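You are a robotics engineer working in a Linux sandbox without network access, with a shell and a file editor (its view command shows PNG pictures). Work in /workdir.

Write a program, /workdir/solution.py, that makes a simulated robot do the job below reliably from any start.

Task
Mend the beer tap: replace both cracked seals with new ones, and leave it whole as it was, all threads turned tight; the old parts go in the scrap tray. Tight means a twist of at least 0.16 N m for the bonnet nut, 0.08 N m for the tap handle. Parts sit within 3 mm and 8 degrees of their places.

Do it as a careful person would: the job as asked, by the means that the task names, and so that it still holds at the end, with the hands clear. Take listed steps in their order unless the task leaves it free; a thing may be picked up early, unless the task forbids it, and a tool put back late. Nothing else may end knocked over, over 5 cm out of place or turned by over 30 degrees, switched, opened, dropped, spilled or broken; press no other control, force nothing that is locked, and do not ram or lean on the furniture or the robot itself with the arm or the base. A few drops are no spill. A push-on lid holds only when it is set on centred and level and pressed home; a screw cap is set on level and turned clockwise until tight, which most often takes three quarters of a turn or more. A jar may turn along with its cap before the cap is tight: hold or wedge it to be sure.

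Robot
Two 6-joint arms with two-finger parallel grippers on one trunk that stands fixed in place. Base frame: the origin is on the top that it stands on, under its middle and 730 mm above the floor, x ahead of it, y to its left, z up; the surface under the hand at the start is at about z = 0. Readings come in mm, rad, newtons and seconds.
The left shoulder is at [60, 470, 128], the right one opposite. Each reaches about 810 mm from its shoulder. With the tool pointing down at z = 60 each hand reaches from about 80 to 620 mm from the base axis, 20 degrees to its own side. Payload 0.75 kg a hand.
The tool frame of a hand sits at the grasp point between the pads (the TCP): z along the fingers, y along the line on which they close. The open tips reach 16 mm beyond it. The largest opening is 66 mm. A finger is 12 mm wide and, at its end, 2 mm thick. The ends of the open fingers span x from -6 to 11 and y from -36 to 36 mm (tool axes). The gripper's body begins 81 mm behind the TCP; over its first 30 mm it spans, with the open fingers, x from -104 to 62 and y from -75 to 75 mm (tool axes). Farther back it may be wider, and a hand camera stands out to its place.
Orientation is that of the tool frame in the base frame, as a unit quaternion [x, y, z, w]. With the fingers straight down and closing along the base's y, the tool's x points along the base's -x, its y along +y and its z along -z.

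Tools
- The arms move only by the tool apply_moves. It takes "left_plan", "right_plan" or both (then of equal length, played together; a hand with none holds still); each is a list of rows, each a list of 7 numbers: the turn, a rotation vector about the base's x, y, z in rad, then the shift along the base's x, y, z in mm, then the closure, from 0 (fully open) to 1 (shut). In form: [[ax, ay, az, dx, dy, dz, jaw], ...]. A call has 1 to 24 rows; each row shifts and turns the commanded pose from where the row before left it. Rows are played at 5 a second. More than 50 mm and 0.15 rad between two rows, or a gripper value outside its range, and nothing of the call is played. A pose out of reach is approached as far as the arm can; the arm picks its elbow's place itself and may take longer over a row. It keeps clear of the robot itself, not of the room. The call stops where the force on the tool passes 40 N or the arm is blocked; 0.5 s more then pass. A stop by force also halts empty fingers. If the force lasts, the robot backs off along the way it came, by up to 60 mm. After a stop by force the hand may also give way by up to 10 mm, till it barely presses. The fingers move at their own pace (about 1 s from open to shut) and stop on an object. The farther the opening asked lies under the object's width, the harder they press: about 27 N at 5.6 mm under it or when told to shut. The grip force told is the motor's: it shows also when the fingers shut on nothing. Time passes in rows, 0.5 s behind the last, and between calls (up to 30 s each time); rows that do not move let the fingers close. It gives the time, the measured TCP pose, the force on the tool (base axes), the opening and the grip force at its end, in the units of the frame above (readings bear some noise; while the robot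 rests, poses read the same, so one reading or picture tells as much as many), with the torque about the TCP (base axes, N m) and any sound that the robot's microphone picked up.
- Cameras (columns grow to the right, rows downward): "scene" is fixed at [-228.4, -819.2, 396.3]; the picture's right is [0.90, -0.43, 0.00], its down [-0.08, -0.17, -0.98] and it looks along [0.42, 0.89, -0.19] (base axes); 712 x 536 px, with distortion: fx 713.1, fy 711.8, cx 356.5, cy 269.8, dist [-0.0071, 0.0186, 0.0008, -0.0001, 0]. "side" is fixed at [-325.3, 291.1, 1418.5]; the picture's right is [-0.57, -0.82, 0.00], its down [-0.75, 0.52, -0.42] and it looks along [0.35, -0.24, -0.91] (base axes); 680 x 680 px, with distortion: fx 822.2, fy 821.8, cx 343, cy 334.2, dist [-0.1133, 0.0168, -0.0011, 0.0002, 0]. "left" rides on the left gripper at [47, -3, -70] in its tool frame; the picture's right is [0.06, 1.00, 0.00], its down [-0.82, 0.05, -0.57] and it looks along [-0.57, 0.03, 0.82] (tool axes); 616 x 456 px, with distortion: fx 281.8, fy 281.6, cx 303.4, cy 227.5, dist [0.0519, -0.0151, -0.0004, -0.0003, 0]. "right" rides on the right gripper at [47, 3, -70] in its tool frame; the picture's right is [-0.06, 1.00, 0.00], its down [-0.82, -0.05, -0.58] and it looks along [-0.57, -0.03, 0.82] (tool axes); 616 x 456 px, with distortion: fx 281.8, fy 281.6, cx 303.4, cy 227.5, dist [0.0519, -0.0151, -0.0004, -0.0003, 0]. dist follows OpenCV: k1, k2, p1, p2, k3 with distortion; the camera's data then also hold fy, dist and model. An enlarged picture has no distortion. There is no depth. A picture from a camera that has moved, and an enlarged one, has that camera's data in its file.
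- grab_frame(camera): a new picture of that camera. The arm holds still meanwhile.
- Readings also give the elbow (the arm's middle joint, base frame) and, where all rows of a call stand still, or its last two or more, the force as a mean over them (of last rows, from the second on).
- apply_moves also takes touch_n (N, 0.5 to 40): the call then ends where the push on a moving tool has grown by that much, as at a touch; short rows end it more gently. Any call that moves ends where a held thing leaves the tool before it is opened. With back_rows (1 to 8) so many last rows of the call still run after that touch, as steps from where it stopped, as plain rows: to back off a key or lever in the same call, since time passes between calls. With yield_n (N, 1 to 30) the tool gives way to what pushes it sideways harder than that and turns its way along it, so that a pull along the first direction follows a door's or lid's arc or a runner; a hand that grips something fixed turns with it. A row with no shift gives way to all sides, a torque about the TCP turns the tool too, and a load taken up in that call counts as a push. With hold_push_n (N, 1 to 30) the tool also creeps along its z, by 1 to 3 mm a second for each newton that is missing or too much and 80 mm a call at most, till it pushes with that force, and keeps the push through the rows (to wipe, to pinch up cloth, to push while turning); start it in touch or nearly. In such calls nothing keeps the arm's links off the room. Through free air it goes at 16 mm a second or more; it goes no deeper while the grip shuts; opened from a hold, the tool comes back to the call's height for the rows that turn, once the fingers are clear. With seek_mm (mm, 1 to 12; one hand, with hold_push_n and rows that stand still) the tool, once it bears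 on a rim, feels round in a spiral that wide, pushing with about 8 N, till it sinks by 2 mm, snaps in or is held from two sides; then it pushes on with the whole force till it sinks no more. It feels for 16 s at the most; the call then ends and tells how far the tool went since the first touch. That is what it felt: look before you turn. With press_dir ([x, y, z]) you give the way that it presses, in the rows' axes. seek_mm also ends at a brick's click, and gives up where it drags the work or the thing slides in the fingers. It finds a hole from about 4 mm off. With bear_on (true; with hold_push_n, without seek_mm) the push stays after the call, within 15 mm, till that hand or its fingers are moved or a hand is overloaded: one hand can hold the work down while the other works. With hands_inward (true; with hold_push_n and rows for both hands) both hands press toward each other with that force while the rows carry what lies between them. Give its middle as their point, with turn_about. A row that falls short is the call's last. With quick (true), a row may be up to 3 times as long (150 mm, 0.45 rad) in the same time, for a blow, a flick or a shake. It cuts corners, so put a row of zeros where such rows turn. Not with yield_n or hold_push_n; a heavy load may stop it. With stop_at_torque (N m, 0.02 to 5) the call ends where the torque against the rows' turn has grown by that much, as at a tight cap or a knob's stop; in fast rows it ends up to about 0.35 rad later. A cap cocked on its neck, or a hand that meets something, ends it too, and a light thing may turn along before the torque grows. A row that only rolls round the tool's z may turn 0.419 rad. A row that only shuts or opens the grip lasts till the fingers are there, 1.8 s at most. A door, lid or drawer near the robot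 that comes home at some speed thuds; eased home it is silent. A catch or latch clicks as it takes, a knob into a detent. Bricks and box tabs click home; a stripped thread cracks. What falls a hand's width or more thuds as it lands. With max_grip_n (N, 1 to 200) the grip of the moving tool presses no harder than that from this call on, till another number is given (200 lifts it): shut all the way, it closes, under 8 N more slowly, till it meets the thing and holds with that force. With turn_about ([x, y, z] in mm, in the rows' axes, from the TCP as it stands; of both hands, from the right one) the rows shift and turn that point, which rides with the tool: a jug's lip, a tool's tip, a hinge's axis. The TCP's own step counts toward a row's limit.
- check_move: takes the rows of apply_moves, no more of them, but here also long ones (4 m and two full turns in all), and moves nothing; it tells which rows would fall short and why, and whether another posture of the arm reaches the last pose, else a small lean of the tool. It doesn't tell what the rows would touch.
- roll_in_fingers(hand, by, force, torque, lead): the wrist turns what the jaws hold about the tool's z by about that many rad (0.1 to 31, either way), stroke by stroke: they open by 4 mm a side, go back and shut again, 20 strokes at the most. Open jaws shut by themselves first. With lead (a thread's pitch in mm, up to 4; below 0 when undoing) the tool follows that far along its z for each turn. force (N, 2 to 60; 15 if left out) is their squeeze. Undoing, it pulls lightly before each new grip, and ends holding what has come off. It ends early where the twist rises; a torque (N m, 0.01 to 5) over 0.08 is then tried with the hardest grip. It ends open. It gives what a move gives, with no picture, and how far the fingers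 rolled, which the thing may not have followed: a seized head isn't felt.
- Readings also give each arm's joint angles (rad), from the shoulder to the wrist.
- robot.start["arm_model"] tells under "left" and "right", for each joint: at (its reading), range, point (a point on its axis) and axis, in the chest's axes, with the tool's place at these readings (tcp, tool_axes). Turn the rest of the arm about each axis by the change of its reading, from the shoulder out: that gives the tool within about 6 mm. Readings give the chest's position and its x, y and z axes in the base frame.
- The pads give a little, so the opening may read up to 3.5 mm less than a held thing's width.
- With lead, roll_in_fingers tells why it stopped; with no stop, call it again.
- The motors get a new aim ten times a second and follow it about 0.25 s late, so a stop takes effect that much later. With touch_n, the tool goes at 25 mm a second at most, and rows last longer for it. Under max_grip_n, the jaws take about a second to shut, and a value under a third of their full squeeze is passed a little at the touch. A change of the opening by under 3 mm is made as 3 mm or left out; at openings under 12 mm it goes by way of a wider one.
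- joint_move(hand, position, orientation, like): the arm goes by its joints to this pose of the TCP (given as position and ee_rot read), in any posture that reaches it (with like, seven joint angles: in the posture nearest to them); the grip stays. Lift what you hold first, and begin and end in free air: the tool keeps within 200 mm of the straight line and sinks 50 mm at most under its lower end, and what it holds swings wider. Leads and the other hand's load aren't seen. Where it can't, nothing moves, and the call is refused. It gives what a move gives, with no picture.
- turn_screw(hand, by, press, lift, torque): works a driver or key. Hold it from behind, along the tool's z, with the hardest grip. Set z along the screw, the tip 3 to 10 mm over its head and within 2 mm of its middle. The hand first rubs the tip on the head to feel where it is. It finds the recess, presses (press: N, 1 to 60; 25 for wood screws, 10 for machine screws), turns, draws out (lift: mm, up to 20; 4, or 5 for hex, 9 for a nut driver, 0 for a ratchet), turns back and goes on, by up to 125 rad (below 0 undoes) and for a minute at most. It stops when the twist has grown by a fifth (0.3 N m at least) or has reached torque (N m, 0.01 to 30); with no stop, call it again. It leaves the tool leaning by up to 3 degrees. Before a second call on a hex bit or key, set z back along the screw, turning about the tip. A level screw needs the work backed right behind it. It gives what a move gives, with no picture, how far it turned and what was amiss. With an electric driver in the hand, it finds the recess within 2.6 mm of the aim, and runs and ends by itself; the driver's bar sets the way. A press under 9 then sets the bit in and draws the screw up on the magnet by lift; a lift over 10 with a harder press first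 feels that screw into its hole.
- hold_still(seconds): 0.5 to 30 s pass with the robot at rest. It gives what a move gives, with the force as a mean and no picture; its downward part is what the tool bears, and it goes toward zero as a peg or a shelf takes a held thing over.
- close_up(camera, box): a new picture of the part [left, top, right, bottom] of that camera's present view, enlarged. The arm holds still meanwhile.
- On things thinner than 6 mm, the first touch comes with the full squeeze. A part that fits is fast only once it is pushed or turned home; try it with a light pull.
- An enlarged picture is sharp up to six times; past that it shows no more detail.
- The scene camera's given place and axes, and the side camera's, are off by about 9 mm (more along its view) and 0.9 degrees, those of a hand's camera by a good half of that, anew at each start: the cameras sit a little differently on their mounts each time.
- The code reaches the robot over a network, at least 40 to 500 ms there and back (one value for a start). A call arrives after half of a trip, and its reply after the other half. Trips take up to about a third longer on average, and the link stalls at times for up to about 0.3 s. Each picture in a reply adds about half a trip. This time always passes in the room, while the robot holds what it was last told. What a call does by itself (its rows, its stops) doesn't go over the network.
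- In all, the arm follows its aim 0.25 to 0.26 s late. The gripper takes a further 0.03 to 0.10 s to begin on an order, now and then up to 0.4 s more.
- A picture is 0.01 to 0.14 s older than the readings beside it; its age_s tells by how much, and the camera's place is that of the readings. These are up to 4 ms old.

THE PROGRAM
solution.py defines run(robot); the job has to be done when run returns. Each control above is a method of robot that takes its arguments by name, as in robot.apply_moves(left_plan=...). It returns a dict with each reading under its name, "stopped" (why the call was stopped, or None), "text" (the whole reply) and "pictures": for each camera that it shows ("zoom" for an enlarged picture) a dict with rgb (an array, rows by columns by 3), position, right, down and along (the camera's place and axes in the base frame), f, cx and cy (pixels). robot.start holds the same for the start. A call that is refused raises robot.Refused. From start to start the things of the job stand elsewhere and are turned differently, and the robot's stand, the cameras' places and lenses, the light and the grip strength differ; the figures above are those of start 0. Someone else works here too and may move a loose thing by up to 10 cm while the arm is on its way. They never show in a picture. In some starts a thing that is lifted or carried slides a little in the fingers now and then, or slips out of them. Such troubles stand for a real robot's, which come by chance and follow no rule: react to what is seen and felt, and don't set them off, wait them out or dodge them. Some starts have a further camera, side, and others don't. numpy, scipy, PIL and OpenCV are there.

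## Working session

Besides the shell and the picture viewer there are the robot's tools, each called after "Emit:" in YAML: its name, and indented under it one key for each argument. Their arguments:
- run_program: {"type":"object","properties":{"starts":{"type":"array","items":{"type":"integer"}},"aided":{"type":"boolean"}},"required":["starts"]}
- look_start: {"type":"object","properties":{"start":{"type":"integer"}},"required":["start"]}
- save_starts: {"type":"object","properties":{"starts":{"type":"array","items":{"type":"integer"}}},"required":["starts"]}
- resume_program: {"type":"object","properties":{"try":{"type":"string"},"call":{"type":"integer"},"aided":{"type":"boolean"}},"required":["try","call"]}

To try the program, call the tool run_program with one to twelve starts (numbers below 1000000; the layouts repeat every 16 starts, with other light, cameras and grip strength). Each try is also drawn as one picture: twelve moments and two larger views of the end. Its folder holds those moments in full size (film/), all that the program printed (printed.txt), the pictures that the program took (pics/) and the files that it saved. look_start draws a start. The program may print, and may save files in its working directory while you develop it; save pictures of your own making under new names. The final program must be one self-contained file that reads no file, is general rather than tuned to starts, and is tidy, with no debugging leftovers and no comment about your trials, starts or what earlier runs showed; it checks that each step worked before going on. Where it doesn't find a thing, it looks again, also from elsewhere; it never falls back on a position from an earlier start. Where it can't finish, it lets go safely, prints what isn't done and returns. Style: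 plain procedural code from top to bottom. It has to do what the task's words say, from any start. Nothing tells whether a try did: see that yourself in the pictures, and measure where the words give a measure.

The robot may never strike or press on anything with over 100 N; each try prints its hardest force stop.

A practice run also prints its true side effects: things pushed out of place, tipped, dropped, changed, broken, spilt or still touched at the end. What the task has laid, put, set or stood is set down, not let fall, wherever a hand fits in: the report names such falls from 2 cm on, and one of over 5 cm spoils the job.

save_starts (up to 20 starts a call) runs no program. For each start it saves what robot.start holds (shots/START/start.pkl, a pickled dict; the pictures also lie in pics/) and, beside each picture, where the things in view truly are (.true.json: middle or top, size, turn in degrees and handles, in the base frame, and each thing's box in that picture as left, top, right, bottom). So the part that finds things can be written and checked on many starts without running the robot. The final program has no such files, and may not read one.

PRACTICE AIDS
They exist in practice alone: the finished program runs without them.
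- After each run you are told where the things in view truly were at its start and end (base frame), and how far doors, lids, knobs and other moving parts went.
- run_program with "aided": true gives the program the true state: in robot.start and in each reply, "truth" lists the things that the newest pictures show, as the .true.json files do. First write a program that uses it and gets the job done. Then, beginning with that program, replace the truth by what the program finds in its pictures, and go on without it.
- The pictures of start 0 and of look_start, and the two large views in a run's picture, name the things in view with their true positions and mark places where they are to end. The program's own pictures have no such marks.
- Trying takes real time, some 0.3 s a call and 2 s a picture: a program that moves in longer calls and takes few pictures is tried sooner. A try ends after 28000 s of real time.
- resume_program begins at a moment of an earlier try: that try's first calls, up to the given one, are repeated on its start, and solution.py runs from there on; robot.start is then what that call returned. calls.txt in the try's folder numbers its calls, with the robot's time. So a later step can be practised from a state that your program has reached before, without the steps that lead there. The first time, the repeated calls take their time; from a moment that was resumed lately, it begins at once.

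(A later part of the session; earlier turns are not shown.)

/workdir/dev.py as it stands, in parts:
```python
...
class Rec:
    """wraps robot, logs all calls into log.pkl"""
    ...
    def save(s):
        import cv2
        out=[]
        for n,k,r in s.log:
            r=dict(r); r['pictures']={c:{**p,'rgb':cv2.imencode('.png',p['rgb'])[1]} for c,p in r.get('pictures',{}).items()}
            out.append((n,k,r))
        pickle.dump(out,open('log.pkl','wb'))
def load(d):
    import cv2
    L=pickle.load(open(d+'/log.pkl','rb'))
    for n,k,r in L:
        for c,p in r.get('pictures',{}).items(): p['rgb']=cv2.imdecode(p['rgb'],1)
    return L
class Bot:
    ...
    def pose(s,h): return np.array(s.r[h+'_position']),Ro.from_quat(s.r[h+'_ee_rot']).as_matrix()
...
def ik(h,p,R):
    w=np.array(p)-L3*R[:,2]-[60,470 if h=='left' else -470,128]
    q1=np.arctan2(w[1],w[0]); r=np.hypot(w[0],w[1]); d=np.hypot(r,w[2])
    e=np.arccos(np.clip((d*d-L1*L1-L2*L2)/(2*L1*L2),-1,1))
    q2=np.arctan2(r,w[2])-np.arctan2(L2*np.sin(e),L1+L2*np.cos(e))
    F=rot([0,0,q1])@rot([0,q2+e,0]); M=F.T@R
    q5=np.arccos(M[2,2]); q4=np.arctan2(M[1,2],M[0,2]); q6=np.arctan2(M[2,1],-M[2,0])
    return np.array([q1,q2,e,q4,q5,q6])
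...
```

```bash
mkdir -p /workdir/src; cd /workdir; cat > src/a_geom.py <<'E'
"""Mend the beer tap: strip it, scrap both cracked seals, fit the new ones and screw it together again.

Everything is located with the hand cameras by fitting edge models to their pictures. The tap is fixed,
so each sight of it also tells how far a hand truly is from where its motors read it.
Lengths are in mm, angles in rad; poses are 4 x 4 matrices.
"""
from types import SimpleNamespace

import cv2
import numpy as np
from scipy.spatial.transform import Rotation


class Trouble(Exception):
    """A step could not be done."""


# ---------------------------------------------------------------- geometry
X, Y, Z = np.eye(3)


def rot(v):
    return Rotation.from_rotvec(v).as_matrix()


def rotvec(R):
    return Rotation.from_matrix(R).as_rotvec()


def frame(p=(0, 0, 0), R=np.eye(3)):
    T = np.eye(4)
    T[:3, :3], T[:3, 3] = R, p
    return T


def inv(T):
    return frame(-T[:3, :3].T @ T[:3, 3], T[:3, :3].T)


def carry(T, points):
    return np.asarray(points, float) @ T[:3, :3].T + T[:3, 3]


def norm(v):
    return np.linalg.norm(v, axis=-1)


def unit(v):
    v = np.asarray(v, float)
    return v / (norm(v)[..., None] + 1e-12)


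def wrap(angle):
    return (angle + np.pi) % (2 * np.pi) - np.pi


def turn_between(a, b):
    """Rotation vector of the shortest turn that takes direction a to direction b."""
    axis = np.cross(a, b)
    return unit(axis) * np.arctan2(norm(axis), np.dot(a, b))


def on_table(x, y, yaw=0.0, z=0.0):
    return frame([x, y, z], rot(yaw * Z))


def raised(T, height):
    return frame(height * Z) @ T


def tilt_of(T):
    return norm(turn_between(Z, T[:3, 2]))


def heading(T):
    return np.arctan2(T[1, 0], T[0, 0])


def tool_pose(point, yaw, lean=(0, 0, 0)):
    """The tool pointing down, turned by yaw about the vertical and then leant by a rotation vector."""
    return frame(point, rot(lean) @ rot(yaw * Z) @ np.diag([-1.0, 1, -1]))


E
cat > src/d_arm.py <<'E'
# ---------------------------------------------------------------- arms
UPPER_ARM, FOREARM, WRIST = 305.94, 300.0, 199.7
WIDEST = 66.0


def joints_for(hand, T):
    """Waist, shoulder, elbow, forearm roll, wrist pitch and wrist roll that put the tool at T."""
    w = T[:3, 3] - WRIST * T[:3, 2] - hand.shoulder
    waist = np.arctan2(w[1], w[0])
    elbow = np.arccos(np.clip((w @ w - UPPER_ARM ** 2 - FOREARM ** 2) / (2 * UPPER_ARM * FOREARM), -1, 1))
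    shoulder = np.arctan2(norm(w[:2]), w[2]) - np.arctan2(FOREARM * np.sin(elbow), UPPER_ARM + FOREARM * np.cos(elbow))
    M = (rot(waist * Z) @ rot((shoulder + elbow) * Y)).T @ T[:3, :3]
    return np.array([waist, shoulder, elbow, np.arctan2(M[1, 2], M[0, 2]), np.arccos(M[2, 2]), np.arctan2(M[2, 1], -M[2, 0])])


def pose_for(hand, q):
    upper = rot(q[0] * Z) @ rot(q[1] * Y)
    fore = upper @ rot(q[2] * Y)
    R = fore @ rot(q[3] * Z) @ rot(q[4] * Y) @ rot(q[5] * Z)
    return frame(hand.shoulder + UPPER_ARM * upper[:, 2] + FOREARM * fore[:, 2] + WRIST * R[:, 2], R)


def true_pose(hand):
    return frame(hand.read[:3, 3] + hand.shift, hand.twist @ hand.read[:3, :3])


def as_read(hand, T):
    return frame(T[:3, 3] - hand.shift, hand.twist.T @ T[:3, :3])


def in_reach(hand, T, elbow=0.3):
    q = joints_for(hand, as_read(hand, T))
    return elbow < q[2] < 2.6 and 0.5 < q[4] < 2.12 and abs(q[5]) < 2.95


def lean_and_yaw(hand, T):
    """Split a tool orientation as tool_pose builds it, with the yaw that keeps the wrist inside its range."""
    lean = turn_between(-Z, T[:3, 2])
    y = rot(-lean) @ T[:3, 1]
    middle = joints_for(hand, T)[0]
    return lean, middle + wrap(np.arctan2(-y[0], y[1]) - middle)


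def poses_between(hand, a, b, stride):
    """Poses along the straight way from a to b, the last one being b."""
    (lean_a, yaw_a), (lean_b, yaw_b) = lean_and_yaw(hand, a), lean_and_yaw(hand, b)
    turn = norm(lean_b - lean_a) + abs(yaw_b - yaw_a)
    n = int(max(norm(b[:3, 3] - a[:3, 3]) / stride, turn / 0.14)) + 1
    return [tool_pose(a[:3, 3] + t * (b[:3, 3] - a[:3, 3]), yaw_a + t * (yaw_b - yaw_a), lean_a + t * (lean_b - lean_a))
            for t in np.arange(1, n + 1) / n]


def take_readings(job, reply):
    for hand in job.hands:
        hand.read = frame(reply[hand.name + "_position"], Rotation.from_quat(reply[hand.name + "_ee_rot"]).as_matrix())
        hand.gap = reply[hand.name + "_finger_gap"]
        hand.moment = np.array(reply[hand.name + "_moment"])
        if reply.get("stopped"):
            hand.aim = hand.read


def play(job, hand, aims, **options):
    """Command these poses one after the other. Returns why the arm was stopped, or None."""
    for first in range(0, len(aims), 24):
        rows, last = [], hand.aim
        for aim in aims[first:first + 24]:
            rows.append([*rotvec(aim[:3, :3] @ last[:3, :3].T).tolist(), *(aim[:3, 3] - last[:3, 3]).tolist(), float(hand.jaw)])
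            last = aim
        reply = job.robot.apply_moves(**{hand.name + "_plan": rows}, **options)
        hand.aim = last
        take_readings(job, reply)
        if reply["stopped"]:
            return reply["stopped"]
    return None


def steer(job, hand, target, stride=40, free=True, **options):
    """One straight move to a true pose. Each joint is told to go as much farther as its friction holds it back.

    That lag is learnt from each move through free air, for either way of each joint.
    """
    now, want = joints_for(hand, hand.read), joints_for(hand, as_read(hand, target))
    ahead, back = want - now > 0.0004, want - now < -0.0004
    lag = np.where(ahead, hand.lag_ahead, np.where(back, hand.lag_back, (hand.lag_ahead + hand.lag_back) / 2))
    begin, end = pose_for(hand, now + lag), pose_for(hand, want + lag)
    aims = poses_between(hand, begin, end, stride)
    if norm(end[:3, 3] - begin[:3, 3]) > 4:
        aims = poses_between(hand, hand.aim, begin, 40) + aims
    stopped = play(job, hand, aims, **options)
    if free and not stopped:
        reached = joints_for(hand, hand.read)
        change = np.clip(want - reached, -0.012, 0.012)
        stuck = (reached - now) * np.sign(want - now) < 0.0002
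        change += np.where(stuck, np.sign(want - now) * 0.0008, 0)
        shared = np.where(np.abs(want - now) > 0.02, 0.5, 0)
        hand.lag_ahead = hand.lag_ahead + change * (ahead + shared * back)
        hand.lag_back = hand.lag_back + change * (back + shared * ahead)
    return stopped


E
cat > build.py <<'E'
import glob
open('/workdir/tap.py','w').write(''.join(open(f).read() for f in sorted(glob.glob('/workdir/src/*.py'))).rstrip()+'\n')
E
python3 build.py; cat > solution.py <<'E'
import sys; sys.path.insert(0,'/workdir')
from tap import *
import dev
def run(robot):
    robot=dev.Rec(robot)
    try: main(robot)
    finally: robot.save()
def main(robot):
    job=SimpleNamespace(robot=robot,hands=[SimpleNamespace(name=n,shoulder=np.array([60,s*470.,128]),s=s,shift=np.zeros(3),twist=np.eye(3),jaw=0,
        lag_ahead=np.array([3,-4,0,1,4,3])/1e3,lag_back=np.array([-3,-18,-12,-1,-4,-3])/1e3) for n,s in(('left',1),('right',-1))])
    take_readings(job,robot.start)
    for h in job.hands:
        h.aim=tool_pose([230,h.s*350,335],0); take_readings(job,robot.joint_move(hand=h.name,position=h.aim[:3,3].tolist(),orientation=Rotation.from_matrix(h.aim[:3,:3]).as_quat().tolist()))
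    rs=np.random.RandomState(1)
    for h in job.hands:
        def err(T): return (true_pose(h)@inv(T)@T)[:3,3]-T[:3,3]
        for i in range(5):
            T=tool_pose([130+rs.randn()*15,h.s*(170+rs.randn()*10),150+rs.randn()*15],0); out=[]
            for k in range(7):
                steer(job,h,T); out.append(norm(err(T)[:2]))
                if out[-1]<.3 and abs(err(T)[2])<1: break
            o2=[]
            for dz in (8,4,2,2,2,2):
                T=raised(T,-dz); steer(job,h,T); o2.append(err(T))
            print(h.name,np.round(out,1),'|',np.round(norm(np.array(o2)[:,:2]),1),np.round(np.array(o2)[:,2],1))
        print(np.round(h.lag_ahead*1e3),np.round(h.lag_back*1e3))
        steer(job,h,tool_pose([200,h.s*350,330],0))
E
```

```text
(no output)
```

Emit:
run_program:
  starts: [14,22,33]

```text
start 14: the program ran to its end; ended at 114 s after 122 calls; force stops 0; side effects: none; picture: runs/018_start14/film.png
truly, at the start (base frame, mm): new seal middle [255.0, 259.0, 5.0], turned -88.0 degrees; tap lever middle [175.0, -50.0, 109.0], turned -90.0 degrees; new seal middle [227.0, 92.0, 5.0], turned -49.0 degrees; bonnet nut middle [175.0, -50.0, 103.0], turned -90.0 degrees; tap handle middle [175.0, -50.0, 175.0], turned -90.0 degrees; tap scrap top [193.0, -288.0, 4.0], turned -109.0 degrees; leaflet middle [399.0, -127.0, 133.0], turned -88.0 degrees; scrap tray middle [193.0, -288.0, 13.0], turned -109.0 degrees
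truly, at the end (base frame, mm): new seal middle [255.0, 259.0, 5.0], turned -88.0 degrees; tap lever middle [175.0, -50.0, 109.0], turned -90.0 degrees; new seal middle [227.0, 92.0, 5.0], turned -49.0 degrees; bonnet nut middle [175.0, -50.0, 103.0], turned -90.0 degrees; tap handle middle [175.0, -50.0, 175.0], turned -90.0 degrees; tap scrap top [193.0, -288.0, 4.0], turned -109.0 degrees; scrap tray middle [193.0, -288.0, 13.0], turned -109.0 degrees; leaflet middle [399.0, -127.0, 133.0], turned -88.0 degrees; spares block middle [116.0, 138.0, 8.0], turned -86.0 degrees
left [0.4 1.2 2.  0.2] | [1.3 1.2 0.9 0.6 0.4 0.7] [-0.1 -0.5 -2.5  1.8  1.6 -0.4]
left [0.7 0.5 0.9 0.9 0.6 1.  1.1] | [1.8 1.  1.4 0.9 1.  1.1] [-2.4 -0.7  0.8  1.  -0.1 -0.3]
left [2.8 1.1 1.1 0.9 0.4 0.8 0.5] | [1.4 0.6 2.  1.9 1.  1.1] [-0.4  0.6 -0.4  0.   0.3  0.8]
left [2.  0.7 1.3 0.7 0.3 0.9 0.4] | [1.3 0.7 0.7 1.2 0.3 0.8] [-0.8 -0.2 -0.7  1.   0.3 -0.9]
left [2.1 0.4 0.4 0.4 2.4 0.1] | [2.4 1.6 0.6 0.4 0.7 0.3] [ 0.2 -1.5  0.5  1.8 -0.3 -0.2]
[ 3. -1.  1.  8.  4.  2.] [ -9. -17. -11.  -3.  -5. -10.]
right [3.8 1.3 1.  0.6 0.2] | [3.1 1.3 0.5 0.6 0.4 0.4] [ 1.7  0.3 -1.4  0.2  0.7  0.5]
right [0.4 0.4 1.3 0.5 0.6 1.7 1.7] | [0.7 1.1 0.5 0.3 0.3 0.1] [ 1.2 -0.2 -0.8  0.3 -0.5 -0.6]
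right [2.4 0.6 0.8 0.3 0.5 0.5 1.1] | [1.  1.1 1.1 0.6 0.2 0.7] [-0.1 -0.7 -0.3  0.5  0.2 -1.3]
right [0.5 1.1 1.3 1.  1.2 0.2] | [1.7 0.9 0.2 0.7 0.4 0.7] [ 0.1 -0.1 -0.3 -0.8  0.   0.5]
right [0.4 0.2] | [1.3 0.5 0.9 0.7 0.6 0.4] [ 1.6 -1.1 -0.1 -0.1  0.4  0.1]
[ 3. -1. -2.  3. -1.  0.] [ -6. -14. -13.  -4.  -6.  -6.]

start 22: the program ran to its end; ended at 111 s after 128 calls; force stops 0; side effects: none; picture: runs/018_start22/film.png
truly, at the start (base frame, mm): new seal middle [304.0, 284.0, 5.0], turned -72.0 degrees; tap lever middle [275.0, -50.0, 109.0], turned -90.0 degrees; new seal middle [174.0, 6.0, 5.0], turned -10.0 degrees; bonnet nut middle [275.0, -50.0, 103.0], turned -90.0 degrees; tap handle middle [275.0, -50.0, 175.0], turned -90.0 degrees; tap scrap top [292.0, -284.0, 4.0], turned -63.0 degrees; scrap tray middle [292.0, -284.0, 13.0], turned -63.0 degrees; leaflet middle [535.0, -81.0, 133.0], turned -76.0 degrees
truly, at the end (base frame, mm): new seal middle [304.0, 284.0, 5.0], turned -72.0 degrees; tap lever middle [275.0, -50.0, 109.0], turned -90.0 degrees; new seal middle [174.0, 6.0, 5.0], turned -10.0 degrees; bonnet nut middle [275.0, -50.0, 103.0], turned -90.0 degrees; tap handle middle [275.0, -50.0, 175.0], turned -90.0 degrees; tap scrap top [292.0, -284.0, 4.0], turned -63.0 degrees; scrap tray middle [292.0, -284.0, 13.0], turned -63.0 degrees; spares block middle [190.0, 137.0, 8.0], turned -55.0 degrees
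left [1.1 1.4 0.5 0.4 0.8 0.5 0.3] | [0.5 0.2 0.5 0.9 0.3 0.4] [ 1.   0.8 -1.1 -1.   0.   1. ]
left [0.5 0.6 1.9 0.2] | [1.3 0.2 0.5 0.4 0.5 0.7] [-0.1 -0.7  0.1  0.1 -0.9  0.7]
left [0.8 0.8 0.6 0.3 0.3] | [1.  0.6 0.8 0.8 1.3 0.5] [-0.4  0.1 -1.2  0.8 -0.7 -0.8]
left [0.8 0.7 1.3 0.8 1.2 0.7 0.5] | [1.7 0.7 0.7 0.7 0.5 0.6] [-0.7  0.2 -0.5 -1.8  0.4  2. ]
left [0.4 0.4 1.8 0.8 1.6 0.7 0.2] | [1.4 0.2 0.9 0.7 1.  0.7] [ 0.7 -0.  -1.1  0.2 -0.4 -0.7]
[ 4. -1. -7.  3.  0.  8.] [  1. -22. -14.  -1.   1.  -2.]
right [2.5 1.  1.4 0.4 0.4 0.2] | [1.5 0.5 0.2 0.  0.7 1. ] [-0.4 -0.1 -0.  -0.  -1.2 -1.3]
right [2.3 0.4 1.3 0.9 0.9 1.1 0.5] | [2.4 0.6 0.7 0.4 0.3 0.4] [ 0.7  0.3  0.7  0.1 -0.2 -0.2]
right [3.1 1.4 1.8 0.9 1.  0.5 0.7] | [0.3 1.3 0.6 0.2 0.2 0.5] [-0.4 -0.3  0.9 -0.7 -0.3 -0.1]
right [0.9 0.7 2.  1.  0.5 0.7 0.6] | [1.1 0.2 1.3 0.6 0.3 0.3] [-0.3  0.7  0.2 -0.2 -0.4 -0.3]
right [1.  0.1 0.6 1.3 0.6 0.3 0. ] | [0.3 1.  0.3 0.7 0.9 1.4] [ 1.8 -0.1 -0.7 -0.1  1.4 -1.9]
[ 1.  0. -3.  2.  0. -2.] [ -3. -20. -17.   0.  -0.  -4.]

start 33: the program ran to its end; ended at 165 s after 127 calls; force stops 0; side effects: none; picture: runs/018_start33/film.png
truly, at the start (base frame, mm): new seal middle [215.0, 105.0, 5.0], turned 67.0 degrees; tap lever middle [125.0, 0.0, 109.0], turned -90.0 degrees; new seal middle [203.0, -21.0, 13.0], turned -179.0 degrees; bonnet nut middle [125.0, 0.0, 103.0], turned -90.0 degrees; tap handle middle [125.0, 0.0, 175.0], turned -90.0 degrees; tap scrap top [190.0, -241.0, 4.0], turned -59.0 degrees; leaflet middle [411.0, 43.0, 133.0], turned -89.0 degrees; scrap tray middle [190.0, -241.0, 13.0], turned -59.0 degrees; spares block middle [201.0, 243.0, 8.0], turned -68.0 degrees
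truly, at the end (base frame, mm): new seal middle [215.0, 105.0, 5.0], turned 67.0 degrees; tap lever middle [125.0, 0.0, 109.0], turned -90.0 degrees; new seal middle [203.0, -21.0, 13.0], turned -179.0 degrees; bonnet nut middle [125.0, 0.0, 103.0], turned -90.0 degrees; tap handle middle [125.0, 0.0, 175.0], turned -90.0 degrees; tap scrap top [190.0, -241.0, 4.0], turned -59.0 degrees; scrap tray middle [190.0, -241.0, 13.0], turned -59.0 degrees; spares block middle [201.0, 243.0, 8.0], turned -68.0 degrees; leaflet middle [411.0, 43.0, 133.0], turned -89.0 degrees
left [3.5 1.8 1.5 0.9 2.4 1.  1.3] | [1.  1.1 1.2 1.  0.9 1. ] [ 1.1  0.6 -0.4 -1.2  0.  -0.3]
left [0.9 0.7 1.9 1.7 1.  1.1 1.1] | [0.2 1.4 0.7 0.9 0.1 0.6] [ 0.6  0.5  0.7  0.2 -0.3  0.1]
left [1.1 0.9 0.4 1.5 0.3] | [2.  1.  0.6 0.5 1.4 0.5] [-0.8 -0.5 -0.3 -0.3  0.1  0.7]
left [2.8 0.6 1.7 0.3] | [0.7 1.7 1.6 0.9 0.8 0.6] [ 1.4 -0.8 -0.1  0.3  0.1 -0.3]
left [1.1 0.6 1.2 1.2 1.2 0.3 0.5] | [1.9 0.6 1.2 0.1 0.6 0.4] [-2.3  0.8  0.4  0.1  0.2  0.7]
[ 2. -3.  5. -0.  1.  4.] [ -1. -27. -14.   2.  -7.   2.]
right [4.3 0.8 2.5 2.6 0.3] | [1.9 1.4 1.1 0.8 0.5 1.2] [-0.2 -0.1 -0.4 -1.8  0.2  1.2]
right [0.9 0.5 0.4 2.1 1.2 0.6 0.4] | [0.4 0.4 0.9 0.5 0.8 1.9] [ 0.3  0.2  0.3 -0.8 -0.6 -1.5]
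right [1.9 0.9 1.2 0.9 0.7 0.6 0.7] | [1.5 1.8 0.3 0.4 1.8 1.8] [ 1.  -0.  -1.6  0.3 -0.1  0.3]
right [0.9 1.5 0.6 1.5 0.8 1.  0.3] | [0.3 0.4 0.8 0.6 0.6 1.1] [-0.5 -0.9 -0.5 -0.1  1.2 -0.9]
right [1.3 0.7 0.6 0.6 0.9 0.9 0.6] | [2.1 0.6 2.1 1.1 0.6 1.7] [ 1.  -1.   0.5  1.1  1.4 -2.5]
[ 1. -5. -5. -2. 10.  1.] [ -4. -23. -15.  -3.   4.  -3.]
```

```bash
cd /workdir; cat > dq.py <<'E'
from dev import *
import sys
np.set_printoptions(precision=1)
L=load(sys.argv[1]); h=sys.argv[2]; a,b=map(int,sys.argv[3:5]); q0=None; p=None
for i,(n,k,r) in enumerate(L):
    if n=='joint_move' and k['hand']==h: p=np.array(k['position']); R=Ro.from_quat(k['orientation']).as_matrix()
    if n=='apply_moves' and p is not None:
        for q in k.get(h+'_plan',[]): p=p+q[3:6]; R=rot(q[:3])@R
        qc=ik(h,p,R); q=ik(h,np.array(r[h+'_position']),Ro.from_quat(r[h+'_ee_rot']).as_matrix()); j=np.array(r[h+'_joint angles'])[[0,1,3,4,5,6]]
        if a<=i<b and q0 is not None: print(i,len(k.get(h+'_plan',[])),'dc',(qc-qc0)[:5]*1e3,'dq',(q-q0)[:5]*1e3,'dj',((j-j0)[:5]*1e3).round().astype(int),'e',(qc-q)[:5]*1e3,r[h+'_position'])
        q0=q;qc0=qc;j0=j
E
python3 dq.py runs/018_start33 left 16 38 | sed 's/  */ /g';python3 dq.py runs/018_start33 left 80 90 | sed 's/  */ /g'; python3 -c "
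import dev;r=dev.load('runs/018_start33')[5][2];print(r['left_ee_rot'],r['text'])"
```

```text
16 3 dc [-119.3 -78.6 102.9 -9.7 -32.9] dq [-114.5 -63.9 97.1 -3.7 -28.4] dj [115 -62 96 1 -28] e [ -1.5 -22.9 9.9 -2.9 -13. ] [114.1, 177.8, 114.7]
17 1 dc [-2. -8.1 5.9 9.1 -4.4] dq [ -3.6 -10.2 9.6 9.1 -9. ] dj [ 2 -11 9 -6 -9] e [ 0. -20.8 6.2 -3. -8.4] [114.5, 179.0, 115.1]
18 1 dc [ 7.5 10.6 -28.8 -6. 10.9] dq [ 4.3 -1.3 -8.4 -8. 2.9] dj [-4 0 -7 6 2] e [ 3.2 -8.9 -14.2 -0.9 -0.3] [114.7, 176.9, 117.8]
19 1 dc [-6. 4.2 25.1 -0.1 1.7] dq [ 1.6 0.7 9. -1.9 2.8] dj [0 0 8 0 4] e [-4.4 -5.4 1.9 0.9 -1.5] [114.2, 180.3, 115.1]
20 1 dc [ -5.2 2.7 -20.4 4.7 -8.1] dq [-6.3 2. -2.5 1.3 -3.8] dj [ 5 2 -3 0 -4] e [ -3.3 -4.6 -16. 4.2 -5.8] [112.9, 178.5, 115.2]
21 1 dc [ 8.4 0.7 -1.8 2.5 6.9] dq [-0.7 0.1 -0.4 7.8 -5. ] dj [ 0 0 -2 -6 -3] e [ 5.8 -4. -17.4 -1. 6.2] [114.3, 177.6, 115.3]
22 1 dc [ 3.4 1.5 -1.4 -5.1 8.5] dq [ 4.1 1.7 -1.8 -3.5 4.8] dj [-3 2 0 3 5] e [ 5. -4.2 -16.9 -2.7 9.9] [114.8, 178.1, 115.3]
23 2 dc [ -9.9 10.3 36.2 -1.7 -41. ] dq [ 0.6 8.6 16.9 -4.3 -24.8] dj [ 0 7 18 3 -26] e [-5.5 -2.6 2.4 -0.1 -6.3] [114.1, 178.6, 108.1]
24 2 dc [ -3. 7.6 8.7 1.6 -14.7] dq [ -5.2 6.5 8.1 -0. -14.5] dj [ 5 7 7 -1 -16] e [-3.3 -1.4 3.1 1.5 -6.5] [112.6, 178.2, 104.0]
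25 1 dc [11.4 4.2 4.8 3.4 -7.3] dq [ 6.8 1.3 5.2 -0. -6.5] dj [-7 1 5 0 -5] e [ 1.3 1.4 2.6 4.9 -7.3] [114.5, 179.0, 102.2]
26 1 dc [-8.3 5.9 3.6 3.4 -7.9] dq [ 0.7 5.3 3.5 -0. -8.8] dj [ 0 6 5 0 -11] e [-7.8 2.1 2.7 8.3 -6.5] [114.8, 178.6, 99.7]
27 1 dc [-5.3 3.8 4.1 3.4 -6.3] dq [-9.5 7.1 1.5 10.4 -2.1] dj [ 7 7 2 -7 -3] e [ -3.6 -1.2 5.3 1.4 -10.6] [113.8, 178.7, 97.2]
28 1 dc [ 9.9 -9.9 6.5 -9.2 -11.3] dq [ 2.9 -0.1 6.1 -3.8 -13.5] dj [ -2 0 5 2 -12] e [ 3.4 -10.9 5.7 -4.1 -8.4] [114.1, 178.1, 95.6]
29 3 dc [ 122.2 19.5 -245.4 -4. 233.7] dq [ 120.1 13.4 -228.2 -6.1 224.4] dj [-118 13 -227 5 223] e [ 5.5 -4.8 -11.5 -2. 0.9] [155.1, 162.2, 155.2]
30 1 dc [ 2.1 -19.6 25.3 5.5 -22.4] dq [ 1.4 -0.3 5.2 4.1 -12.4] dj [-2 0 4 -4 -9] e [ 6.1 -24.1 8.6 -0.6 -9.2] [156.6, 161.6, 153.8]
31 1 dc [ 0.6 -3.3 -9.8 -3.4 13.7] dq [-0. -6. 4.2 -0.6 -0.2] dj [-2 -7 3 2 -1] e [ 6.8 -21.4 -5.4 -3.4 4.7] [156.1, 162.8, 154.5]
32 1 dc [ 1.4 19.3 -10.1 -1.4 4.6] dq [ 9.1 2.9 -4.6 -8.6 8.5] dj [-7 4 -3 7 8] e [ -0.9 -5.1 -10.8 3.9 0.7] [157.2, 163.5, 154.9]
33 1 dc [-10.1 -8.4 20.1 2.7 -14.6] dq [-5.2 -0. 0. 2.7 -5. ] dj [ 4 0 0 -2 -5] e [ -5.8 -13.5 9.3 3.9 -8.9] [156.4, 162.2, 154.9]
34 2 dc [ -3.2 15.4 21.1 4.6 -26.6] dq [ -6.7 6.6 23.5 7. -21.8] dj [ 7 5 22 -7 -23] e [ -2.3 -4.7 6.9 1.5 -13.7] [155.0, 164.0, 146.0]
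35 1 dc [ 4.9 4.3 6.4 -0.1 -18.3] dq [ -1.3 3.6 8.9 2.3 -25.7] dj [ 0 5 9 -1 -24] e [ 3.9 -4. 4.4 -0.9 -6.3] [155.8, 161.5, 142.3]
36 1 dc [ 5.5 2.7 2.2 -5.6 5.3] dq [ 1.3 0.6 5.6 -0.8 -1.8] dj [ 0 0 7 1 -2] e [ 8.1 -1.8 0.9 -5.7 0.8] [155.7, 162.8, 140.5]
37 1 dc [ 3.4 4.2 1.3 -4. -11.4] dq [ 6.7 5.5 0.8 -7.4 -2. ] dj [-6 6 0 5 -2] e [ 4.7 -3.1 1.4 -2.3 -8.6] [156.5, 162.8, 138.5]
80 0 dc [0. 0. 0. 0. 0.] dq [ 0. 0.1 -0.4 -0. 0.3] dj [ 0 -1 0 0 0] e [-19.9 -19. -2.2 2.4 5.7] [202.6, 352.4, 334.9]
81 0 dc [0. 0. 0. 0. 0.] dq [-0.4 -0.2 0.2 0. 0.1] dj [0 0 0 0 0] e [-19.5 -18.8 -2.3 2.4 5.6] [202.5, 352.4, 334.9]
82 0 dc [0. 0. 0. 0. 0.] dq [ 0. 0.1 -0.4 -0. 0.3] dj [-2 0 0 0 0] e [-19.5 -18.9 -1.9 2.4 5.3] [202.5, 352.4, 335.0]
83 0 dc [0. 0. 0. 0. 0.] dq [ 0.3 -1.6 0.7 -0.3 -1.9] dj [0 0 0 0 0] e [-19.8 -17.4 -2.6 2.7 7.2] [202.5, 352.4, 335.1]
84 0 dc [0. 0. 0. 0. 0.] dq [ 0.4 -0.2 0.1 -0. 0.1] dj [0 0 0 0 0] e [-20.2 -17.2 -2.7 2.7 7.2] [202.5, 352.5, 335.1]
85 0 dc [0. 0. 0. 0. 0.] dq [0. 0. 0. 0. 0.] dj [0 0 0 0 0] e [-20.2 -17.2 -2.7 2.7 7.2] [202.5, 352.5, 335.1]
86 0 dc [0. 0. 0. 0. 0.] dq [ 0.8 0. -0. -0. -0. ] dj [0 0 0 0 0] e [-21. -17.2 -2.7 2.7 7.2] [202.6, 352.6, 335.1]
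87 0 dc [0. 0. 0. 0. 0.] dq [-0.4 -0.2 0.2 0. 0.1] dj [0 0 0 0 0] e [-20.7 -17. -2.8 2.7 7.1] [202.5, 352.6, 335.1]
88 0 dc [0. 0. 0. 0. 0.] dq [ 0. 0.1 -0.4 -0. 0.3] dj [0 0 0 0 0] e [-20.7 -17.1 -2.4 2.7 6.8] [202.5, 352.6, 335.2]
89 0 dc [0. 0. 0. 0. 0.] dq [0. 0. 0. 0. 0.] dj [0 0 0 0 0] e [-20.7 -17.1 -2.4 2.7 6.8] [202.5, 352.6, 335.2]
[0.001, 1.0, 0.001, 0.001] t: 8.6
left_position: [155.6, 164.8, 141.5]
left_ee_rot: [0.001, 1.0, 0.001, 0.001]
left_wrist_force: [0.7, -2.5, -4.8]
left_moment: [0.14, 0.16, 0.04]
left_finger_gap: 65.9
left_finger_force: 0.0
left_joint angles: [1.269, -0.084, 0.0, 1.962, -0.002, 1.265, 1.267]
left_elbow: [69.7, 437.0, 432.1]
right_position: [231.8, -348.1, 332.1]
right_ee_rot: [0.001, 1.0, -0.004, -0.005]
right_wrist_force: [4.9, 4.2, 3.0]
right_moment: [0.18, -0.21, -0.01]
right_finger_gap: 65.9
right_finger_force: 0.1
right_joint angles: [0.618, -0.419, 0.0, 1.63, 0.0, 1.944, 0.618]
right_elbow: [4.7, -509.0, 425.9]
left joints allow a turn about the tool's z of: [4.189, -1.745]
chest position: [-0.1, -0.1, 128.0]
chest axes: [[1.0, 0.0, 0.0], [0.0, 1.0, 0.0], [0.0, 0.0, 1.0]]
```

```bash
cd /workdir; ls; ls src; wc -l src/*.py vis.py models*.py dev.py
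```

```text
__pycache__
ba0.py
build.py
cal_data.py
cal_fing.py
cal_he.py
cal_tap.py
cal_tap2.py
cal_tap3.py
cal_tap4.py
dev.py
dq.py
he0.py
lay.py
models0.py
models1.py
mont.py
pics
runs
shots
solution.py
src
start0
t_E.py
t_E2.py
t_fing.py
t_he.py
t_scale.py
t_tap.py
tap.py
tmp
vis.py
a_geom.py
d_arm.py
   83 src/a_geom.py
  100 src/d_arm.py
  192 vis.py
   49 models0.py
   70 models1.py
  101 dev.py
  595 total
```

```bash
cd /workdir; cat src/a_geom.py src/d_arm.py build.py solution.py
```

```text
"""Mend the beer tap: strip it, scrap both cracked seals, fit the new ones and screw it together again.

Everything is located with the hand cameras by fitting edge models to their pictures. The tap is fixed,
so each sight of it also tells how far a hand truly is from where its motors read it.
Lengths are in mm, angles in rad; poses are 4 x 4 matrices.
"""
from types import SimpleNamespace

import cv2
import numpy as np
from scipy.spatial.transform import Rotation


class Trouble(Exception):
    """A step could not be done."""


# ---------------------------------------------------------------- geometry
X, Y, Z = np.eye(3)


def rot(v):
    return Rotation.from_rotvec(v).as_matrix()


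def rotvec(R):
    return Rotation.from_matrix(R).as_rotvec()


def frame(p=(0, 0, 0), R=np.eye(3)):
    T = np.eye(4)
    T[:3, :3], T[:3, 3] = R, p
    return T


def inv(T):
    return frame(-T[:3, :3].T @ T[:3, 3], T[:3, :3].T)


def carry(T, points):
    return np.asarray(points, float) @ T[:3, :3].T + T[:3, 3]


def norm(v):
    return np.linalg.norm(v, axis=-1)


def unit(v):
    v = np.asarray(v, float)
    return v / (norm(v)[..., None] + 1e-12)


def wrap(angle):
    return (angle + np.pi) % (2 * np.pi) - np.pi


def turn_between(a, b):
    """Rotation vector of the shortest turn that takes direction a to direction b."""
    axis = np.cross(a, b)
    return unit(axis) * np.arctan2(norm(axis), np.dot(a, b))


def on_table(x, y, yaw=0.0, z=0.0):
    return frame([x, y, z], rot(yaw * Z))


def raised(T, height):
    return frame(height * Z) @ T


def tilt_of(T):
    return norm(turn_between(Z, T[:3, 2]))


def heading(T):
    return np.arctan2(T[1, 0], T[0, 0])


def tool_pose(point, yaw, lean=(0, 0, 0)):
    """The tool pointing down, turned by yaw about the vertical and then leant by a rotation vector."""
    return frame(point, rot(lean) @ rot(yaw * Z) @ np.diag([-1.0, 1, -1]))


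# ---------------------------------------------------------------- arms
UPPER_ARM, FOREARM, WRIST = 305.94, 300.0, 199.7
WIDEST = 66.0


def joints_for(hand, T):
    """Waist, shoulder, elbow, forearm roll, wrist pitch and wrist roll that put the tool at T."""
    w = T[:3, 3] - WRIST * T[:3, 2] - hand.shoulder
    waist = np.arctan2(w[1], w[0])
    elbow = np.arccos(np.clip((w @ w - UPPER_ARM ** 2 - FOREARM ** 2) / (2 * UPPER_ARM * FOREARM), -1, 1))
    shoulder = np.arctan2(norm(w[:2]), w[2]) - np.arctan2(FOREARM * np.sin(elbow), UPPER_ARM + FOREARM * np.cos(elbow))
    M = (rot(waist * Z) @ rot((shoulder + elbow) * Y)).T @ T[:3, :3]
    return np.array([waist, shoulder, elbow, np.arctan2(M[1, 2], M[0, 2]), np.arccos(M[2, 2]), np.arctan2(M[2, 1], -M[2, 0])])


def pose_for(hand, q):
    upper = rot(q[0] * Z) @ rot(q[1] * Y)
    fore = upper @ rot(q[2] * Y)
    R = fore @ rot(q[3] * Z) @ rot(q[4] * Y) @ rot(q[5] * Z)
    return frame(hand.shoulder + UPPER_ARM * upper[:, 2] + FOREARM * fore[:, 2] + WRIST * R[:, 2], R)


def true_pose(hand):
    return frame(hand.read[:3, 3] + hand.shift, hand.twist @ hand.read[:3, :3])


def as_read(hand, T):
    return frame(T[:3, 3] - hand.shift, hand.twist.T @ T[:3, :3])


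def in_reach(hand, T, elbow=0.3):
    q = joints_for(hand, as_read(hand, T))
    return elbow < q[2] < 2.6 and 0.5 < q[4] < 2.12 and abs(q[5]) < 2.95


def lean_and_yaw(hand, T):
    """Split a tool orientation as tool_pose builds it, with the yaw that keeps the wrist inside its range."""
    lean = turn_between(-Z, T[:3, 2])
    y = rot(-lean) @ T[:3, 1]
    middle = joints_for(hand, T)[0]
    return lean, middle + wrap(np.arctan2(-y[0], y[1]) - middle)


def poses_between(hand, a, b, stride):
    """Poses along the straight way from a to b, the last one being b."""
    (lean_a, yaw_a), (lean_b, yaw_b) = lean_and_yaw(hand, a), lean_and_yaw(hand, b)
    turn = norm(lean_b - lean_a) + abs(yaw_b - yaw_a)
    n = int(max(norm(b[:3, 3] - a[:3, 3]) / stride, turn / 0.14)) + 1
    return [tool_pose(a[:3, 3] + t * (b[:3, 3] - a[:3, 3]), yaw_a + t * (yaw_b - yaw_a), lean_a + t * (lean_b - lean_a))
            for t in np.arange(1, n + 1) / n]


def take_readings(job, reply):
    for hand in job.hands:
        hand.read = frame(reply[hand.name + "_position"], Rotation.from_quat(reply[hand.name + "_ee_rot"]).as_matrix())
        hand.gap = reply[hand.name + "_finger_gap"]
        hand.moment = np.array(reply[hand.name + "_moment"])
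        if reply.get("stopped"):
            hand.aim = hand.read


def play(job, hand, aims, **options):
    """Command these poses one after the other. Returns why the arm was stopped, or None."""
    for first in range(0, len(aims), 24):
        rows, last = [], hand.aim
        for aim in aims[first:first + 24]:
            rows.append([*rotvec(aim[:3, :3] @ last[:3, :3].T).tolist(), *(aim[:3, 3] - last[:3, 3]).tolist(), float(hand.jaw)])
            last = aim
        reply = job.robot.apply_moves(**{hand.name + "_plan": rows}, **options)
        hand.aim = last
        take_readings(job, reply)
        if reply["stopped"]:
            return reply["stopped"]
    return None


def steer(job, hand, target, stride=40, free=True, **options):
    """One straight move to a true pose. Each joint is told to go as much farther as its friction holds it back.

    That lag is learnt from each move through free air, for either way of each joint.
    """
    now, want = joints_for(hand, hand.read), joints_for(hand, as_read(hand, target))
    ahead, back = want - now > 0.0004, want - now < -0.0004
    lag = np.where(ahead, hand.lag_ahead, np.where(back, hand.lag_back, (hand.lag_ahead + hand.lag_back) / 2))
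    begin, end = pose_for(hand, now + lag), pose_for(hand, want + lag)
    aims = poses_between(hand, begin, end, stride)
    if norm(end[:3, 3] - begin[:3, 3]) > 4:
        aims = poses_between(hand, hand.aim, begin, 40) + aims
    stopped = play(job, hand, aims, **options)
    if free and not stopped:
        reached = joints_for(hand, hand.read)
        change = np.clip(want - reached, -0.012, 0.012)
        stuck = (reached - now) * np.sign(want - now) < 0.0002
        change += np.where(stuck, np.sign(want - now) * 0.0008, 0)
        shared = np.where(np.abs(want - now) > 0.02, 0.5, 0)
        hand.lag_ahead = hand.lag_ahead + change * (ahead + shared * back)
        hand.lag_back = hand.lag_back + change * (back + shared * ahead)
    return stopped


import glob
open('/workdir/tap.py','w').write(''.join(open(f).read() for f in sorted(glob.glob('/workdir/src/*.py'))).rstrip()+'\n')
import sys; sys.path.insert(0,'/workdir')
from tap import *
import dev
def run(robot):
    robot=dev.Rec(robot)
    try: main(robot)
    finally: robot.save()
def main(robot):
    job=SimpleNamespace(robot=robot,hands=[SimpleNamespace(name=n,shoulder=np.array([60,s*470.,128]),s=s,shift=np.zeros(3),twist=np.eye(3),jaw=0,
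        lag_ahead=np.array([3,-4,0,1,4,3])/1e3,lag_back=np.array([-3,-18,-12,-1,-4,-3])/1e3) for n,s in(('left',1),('right',-1))])
    take_readings(job,robot.start)
    for h in job.hands:
        h.aim=tool_pose([230,h.s*350,335],0); take_readings(job,robot.joint_move(hand=h.name,position=h.aim[:3,3].tolist(),orientation=Rotation.from_matrix(h.aim[:3,:3]).as_quat().tolist()))
    rs=np.random.RandomState(1)
    for h in job.hands:
        def err(T): return (true_pose(h)@inv(T)@T)[:3,3]-T[:3,3]
        for i in range(5):
            T=tool_pose([130+rs.randn()*15,h.s*(170+rs.randn()*10),150+rs.randn()*15],0); out=[]
            for k in range(7):
                steer(job,h,T); out.append(norm(err(T)[:2]))
                if out[-1]<.3 and abs(err(T)[2])<1: break
            o2=[]
            for dz in (8,4,2,2,2,2):
                T=raised(T,-dz); steer(job,h,T); o2.append(err(T))
            print(h.name,np.round(out,1),'|',np.round(norm(np.array(o2)[:,:2]),1),np.round(np.array(o2)[:,2],1))
        print(np.round(h.lag_ahead*1e3),np.round(h.lag_back*1e3))
        steer(job,h,tool_pose([200,h.s*350,330],0))
```

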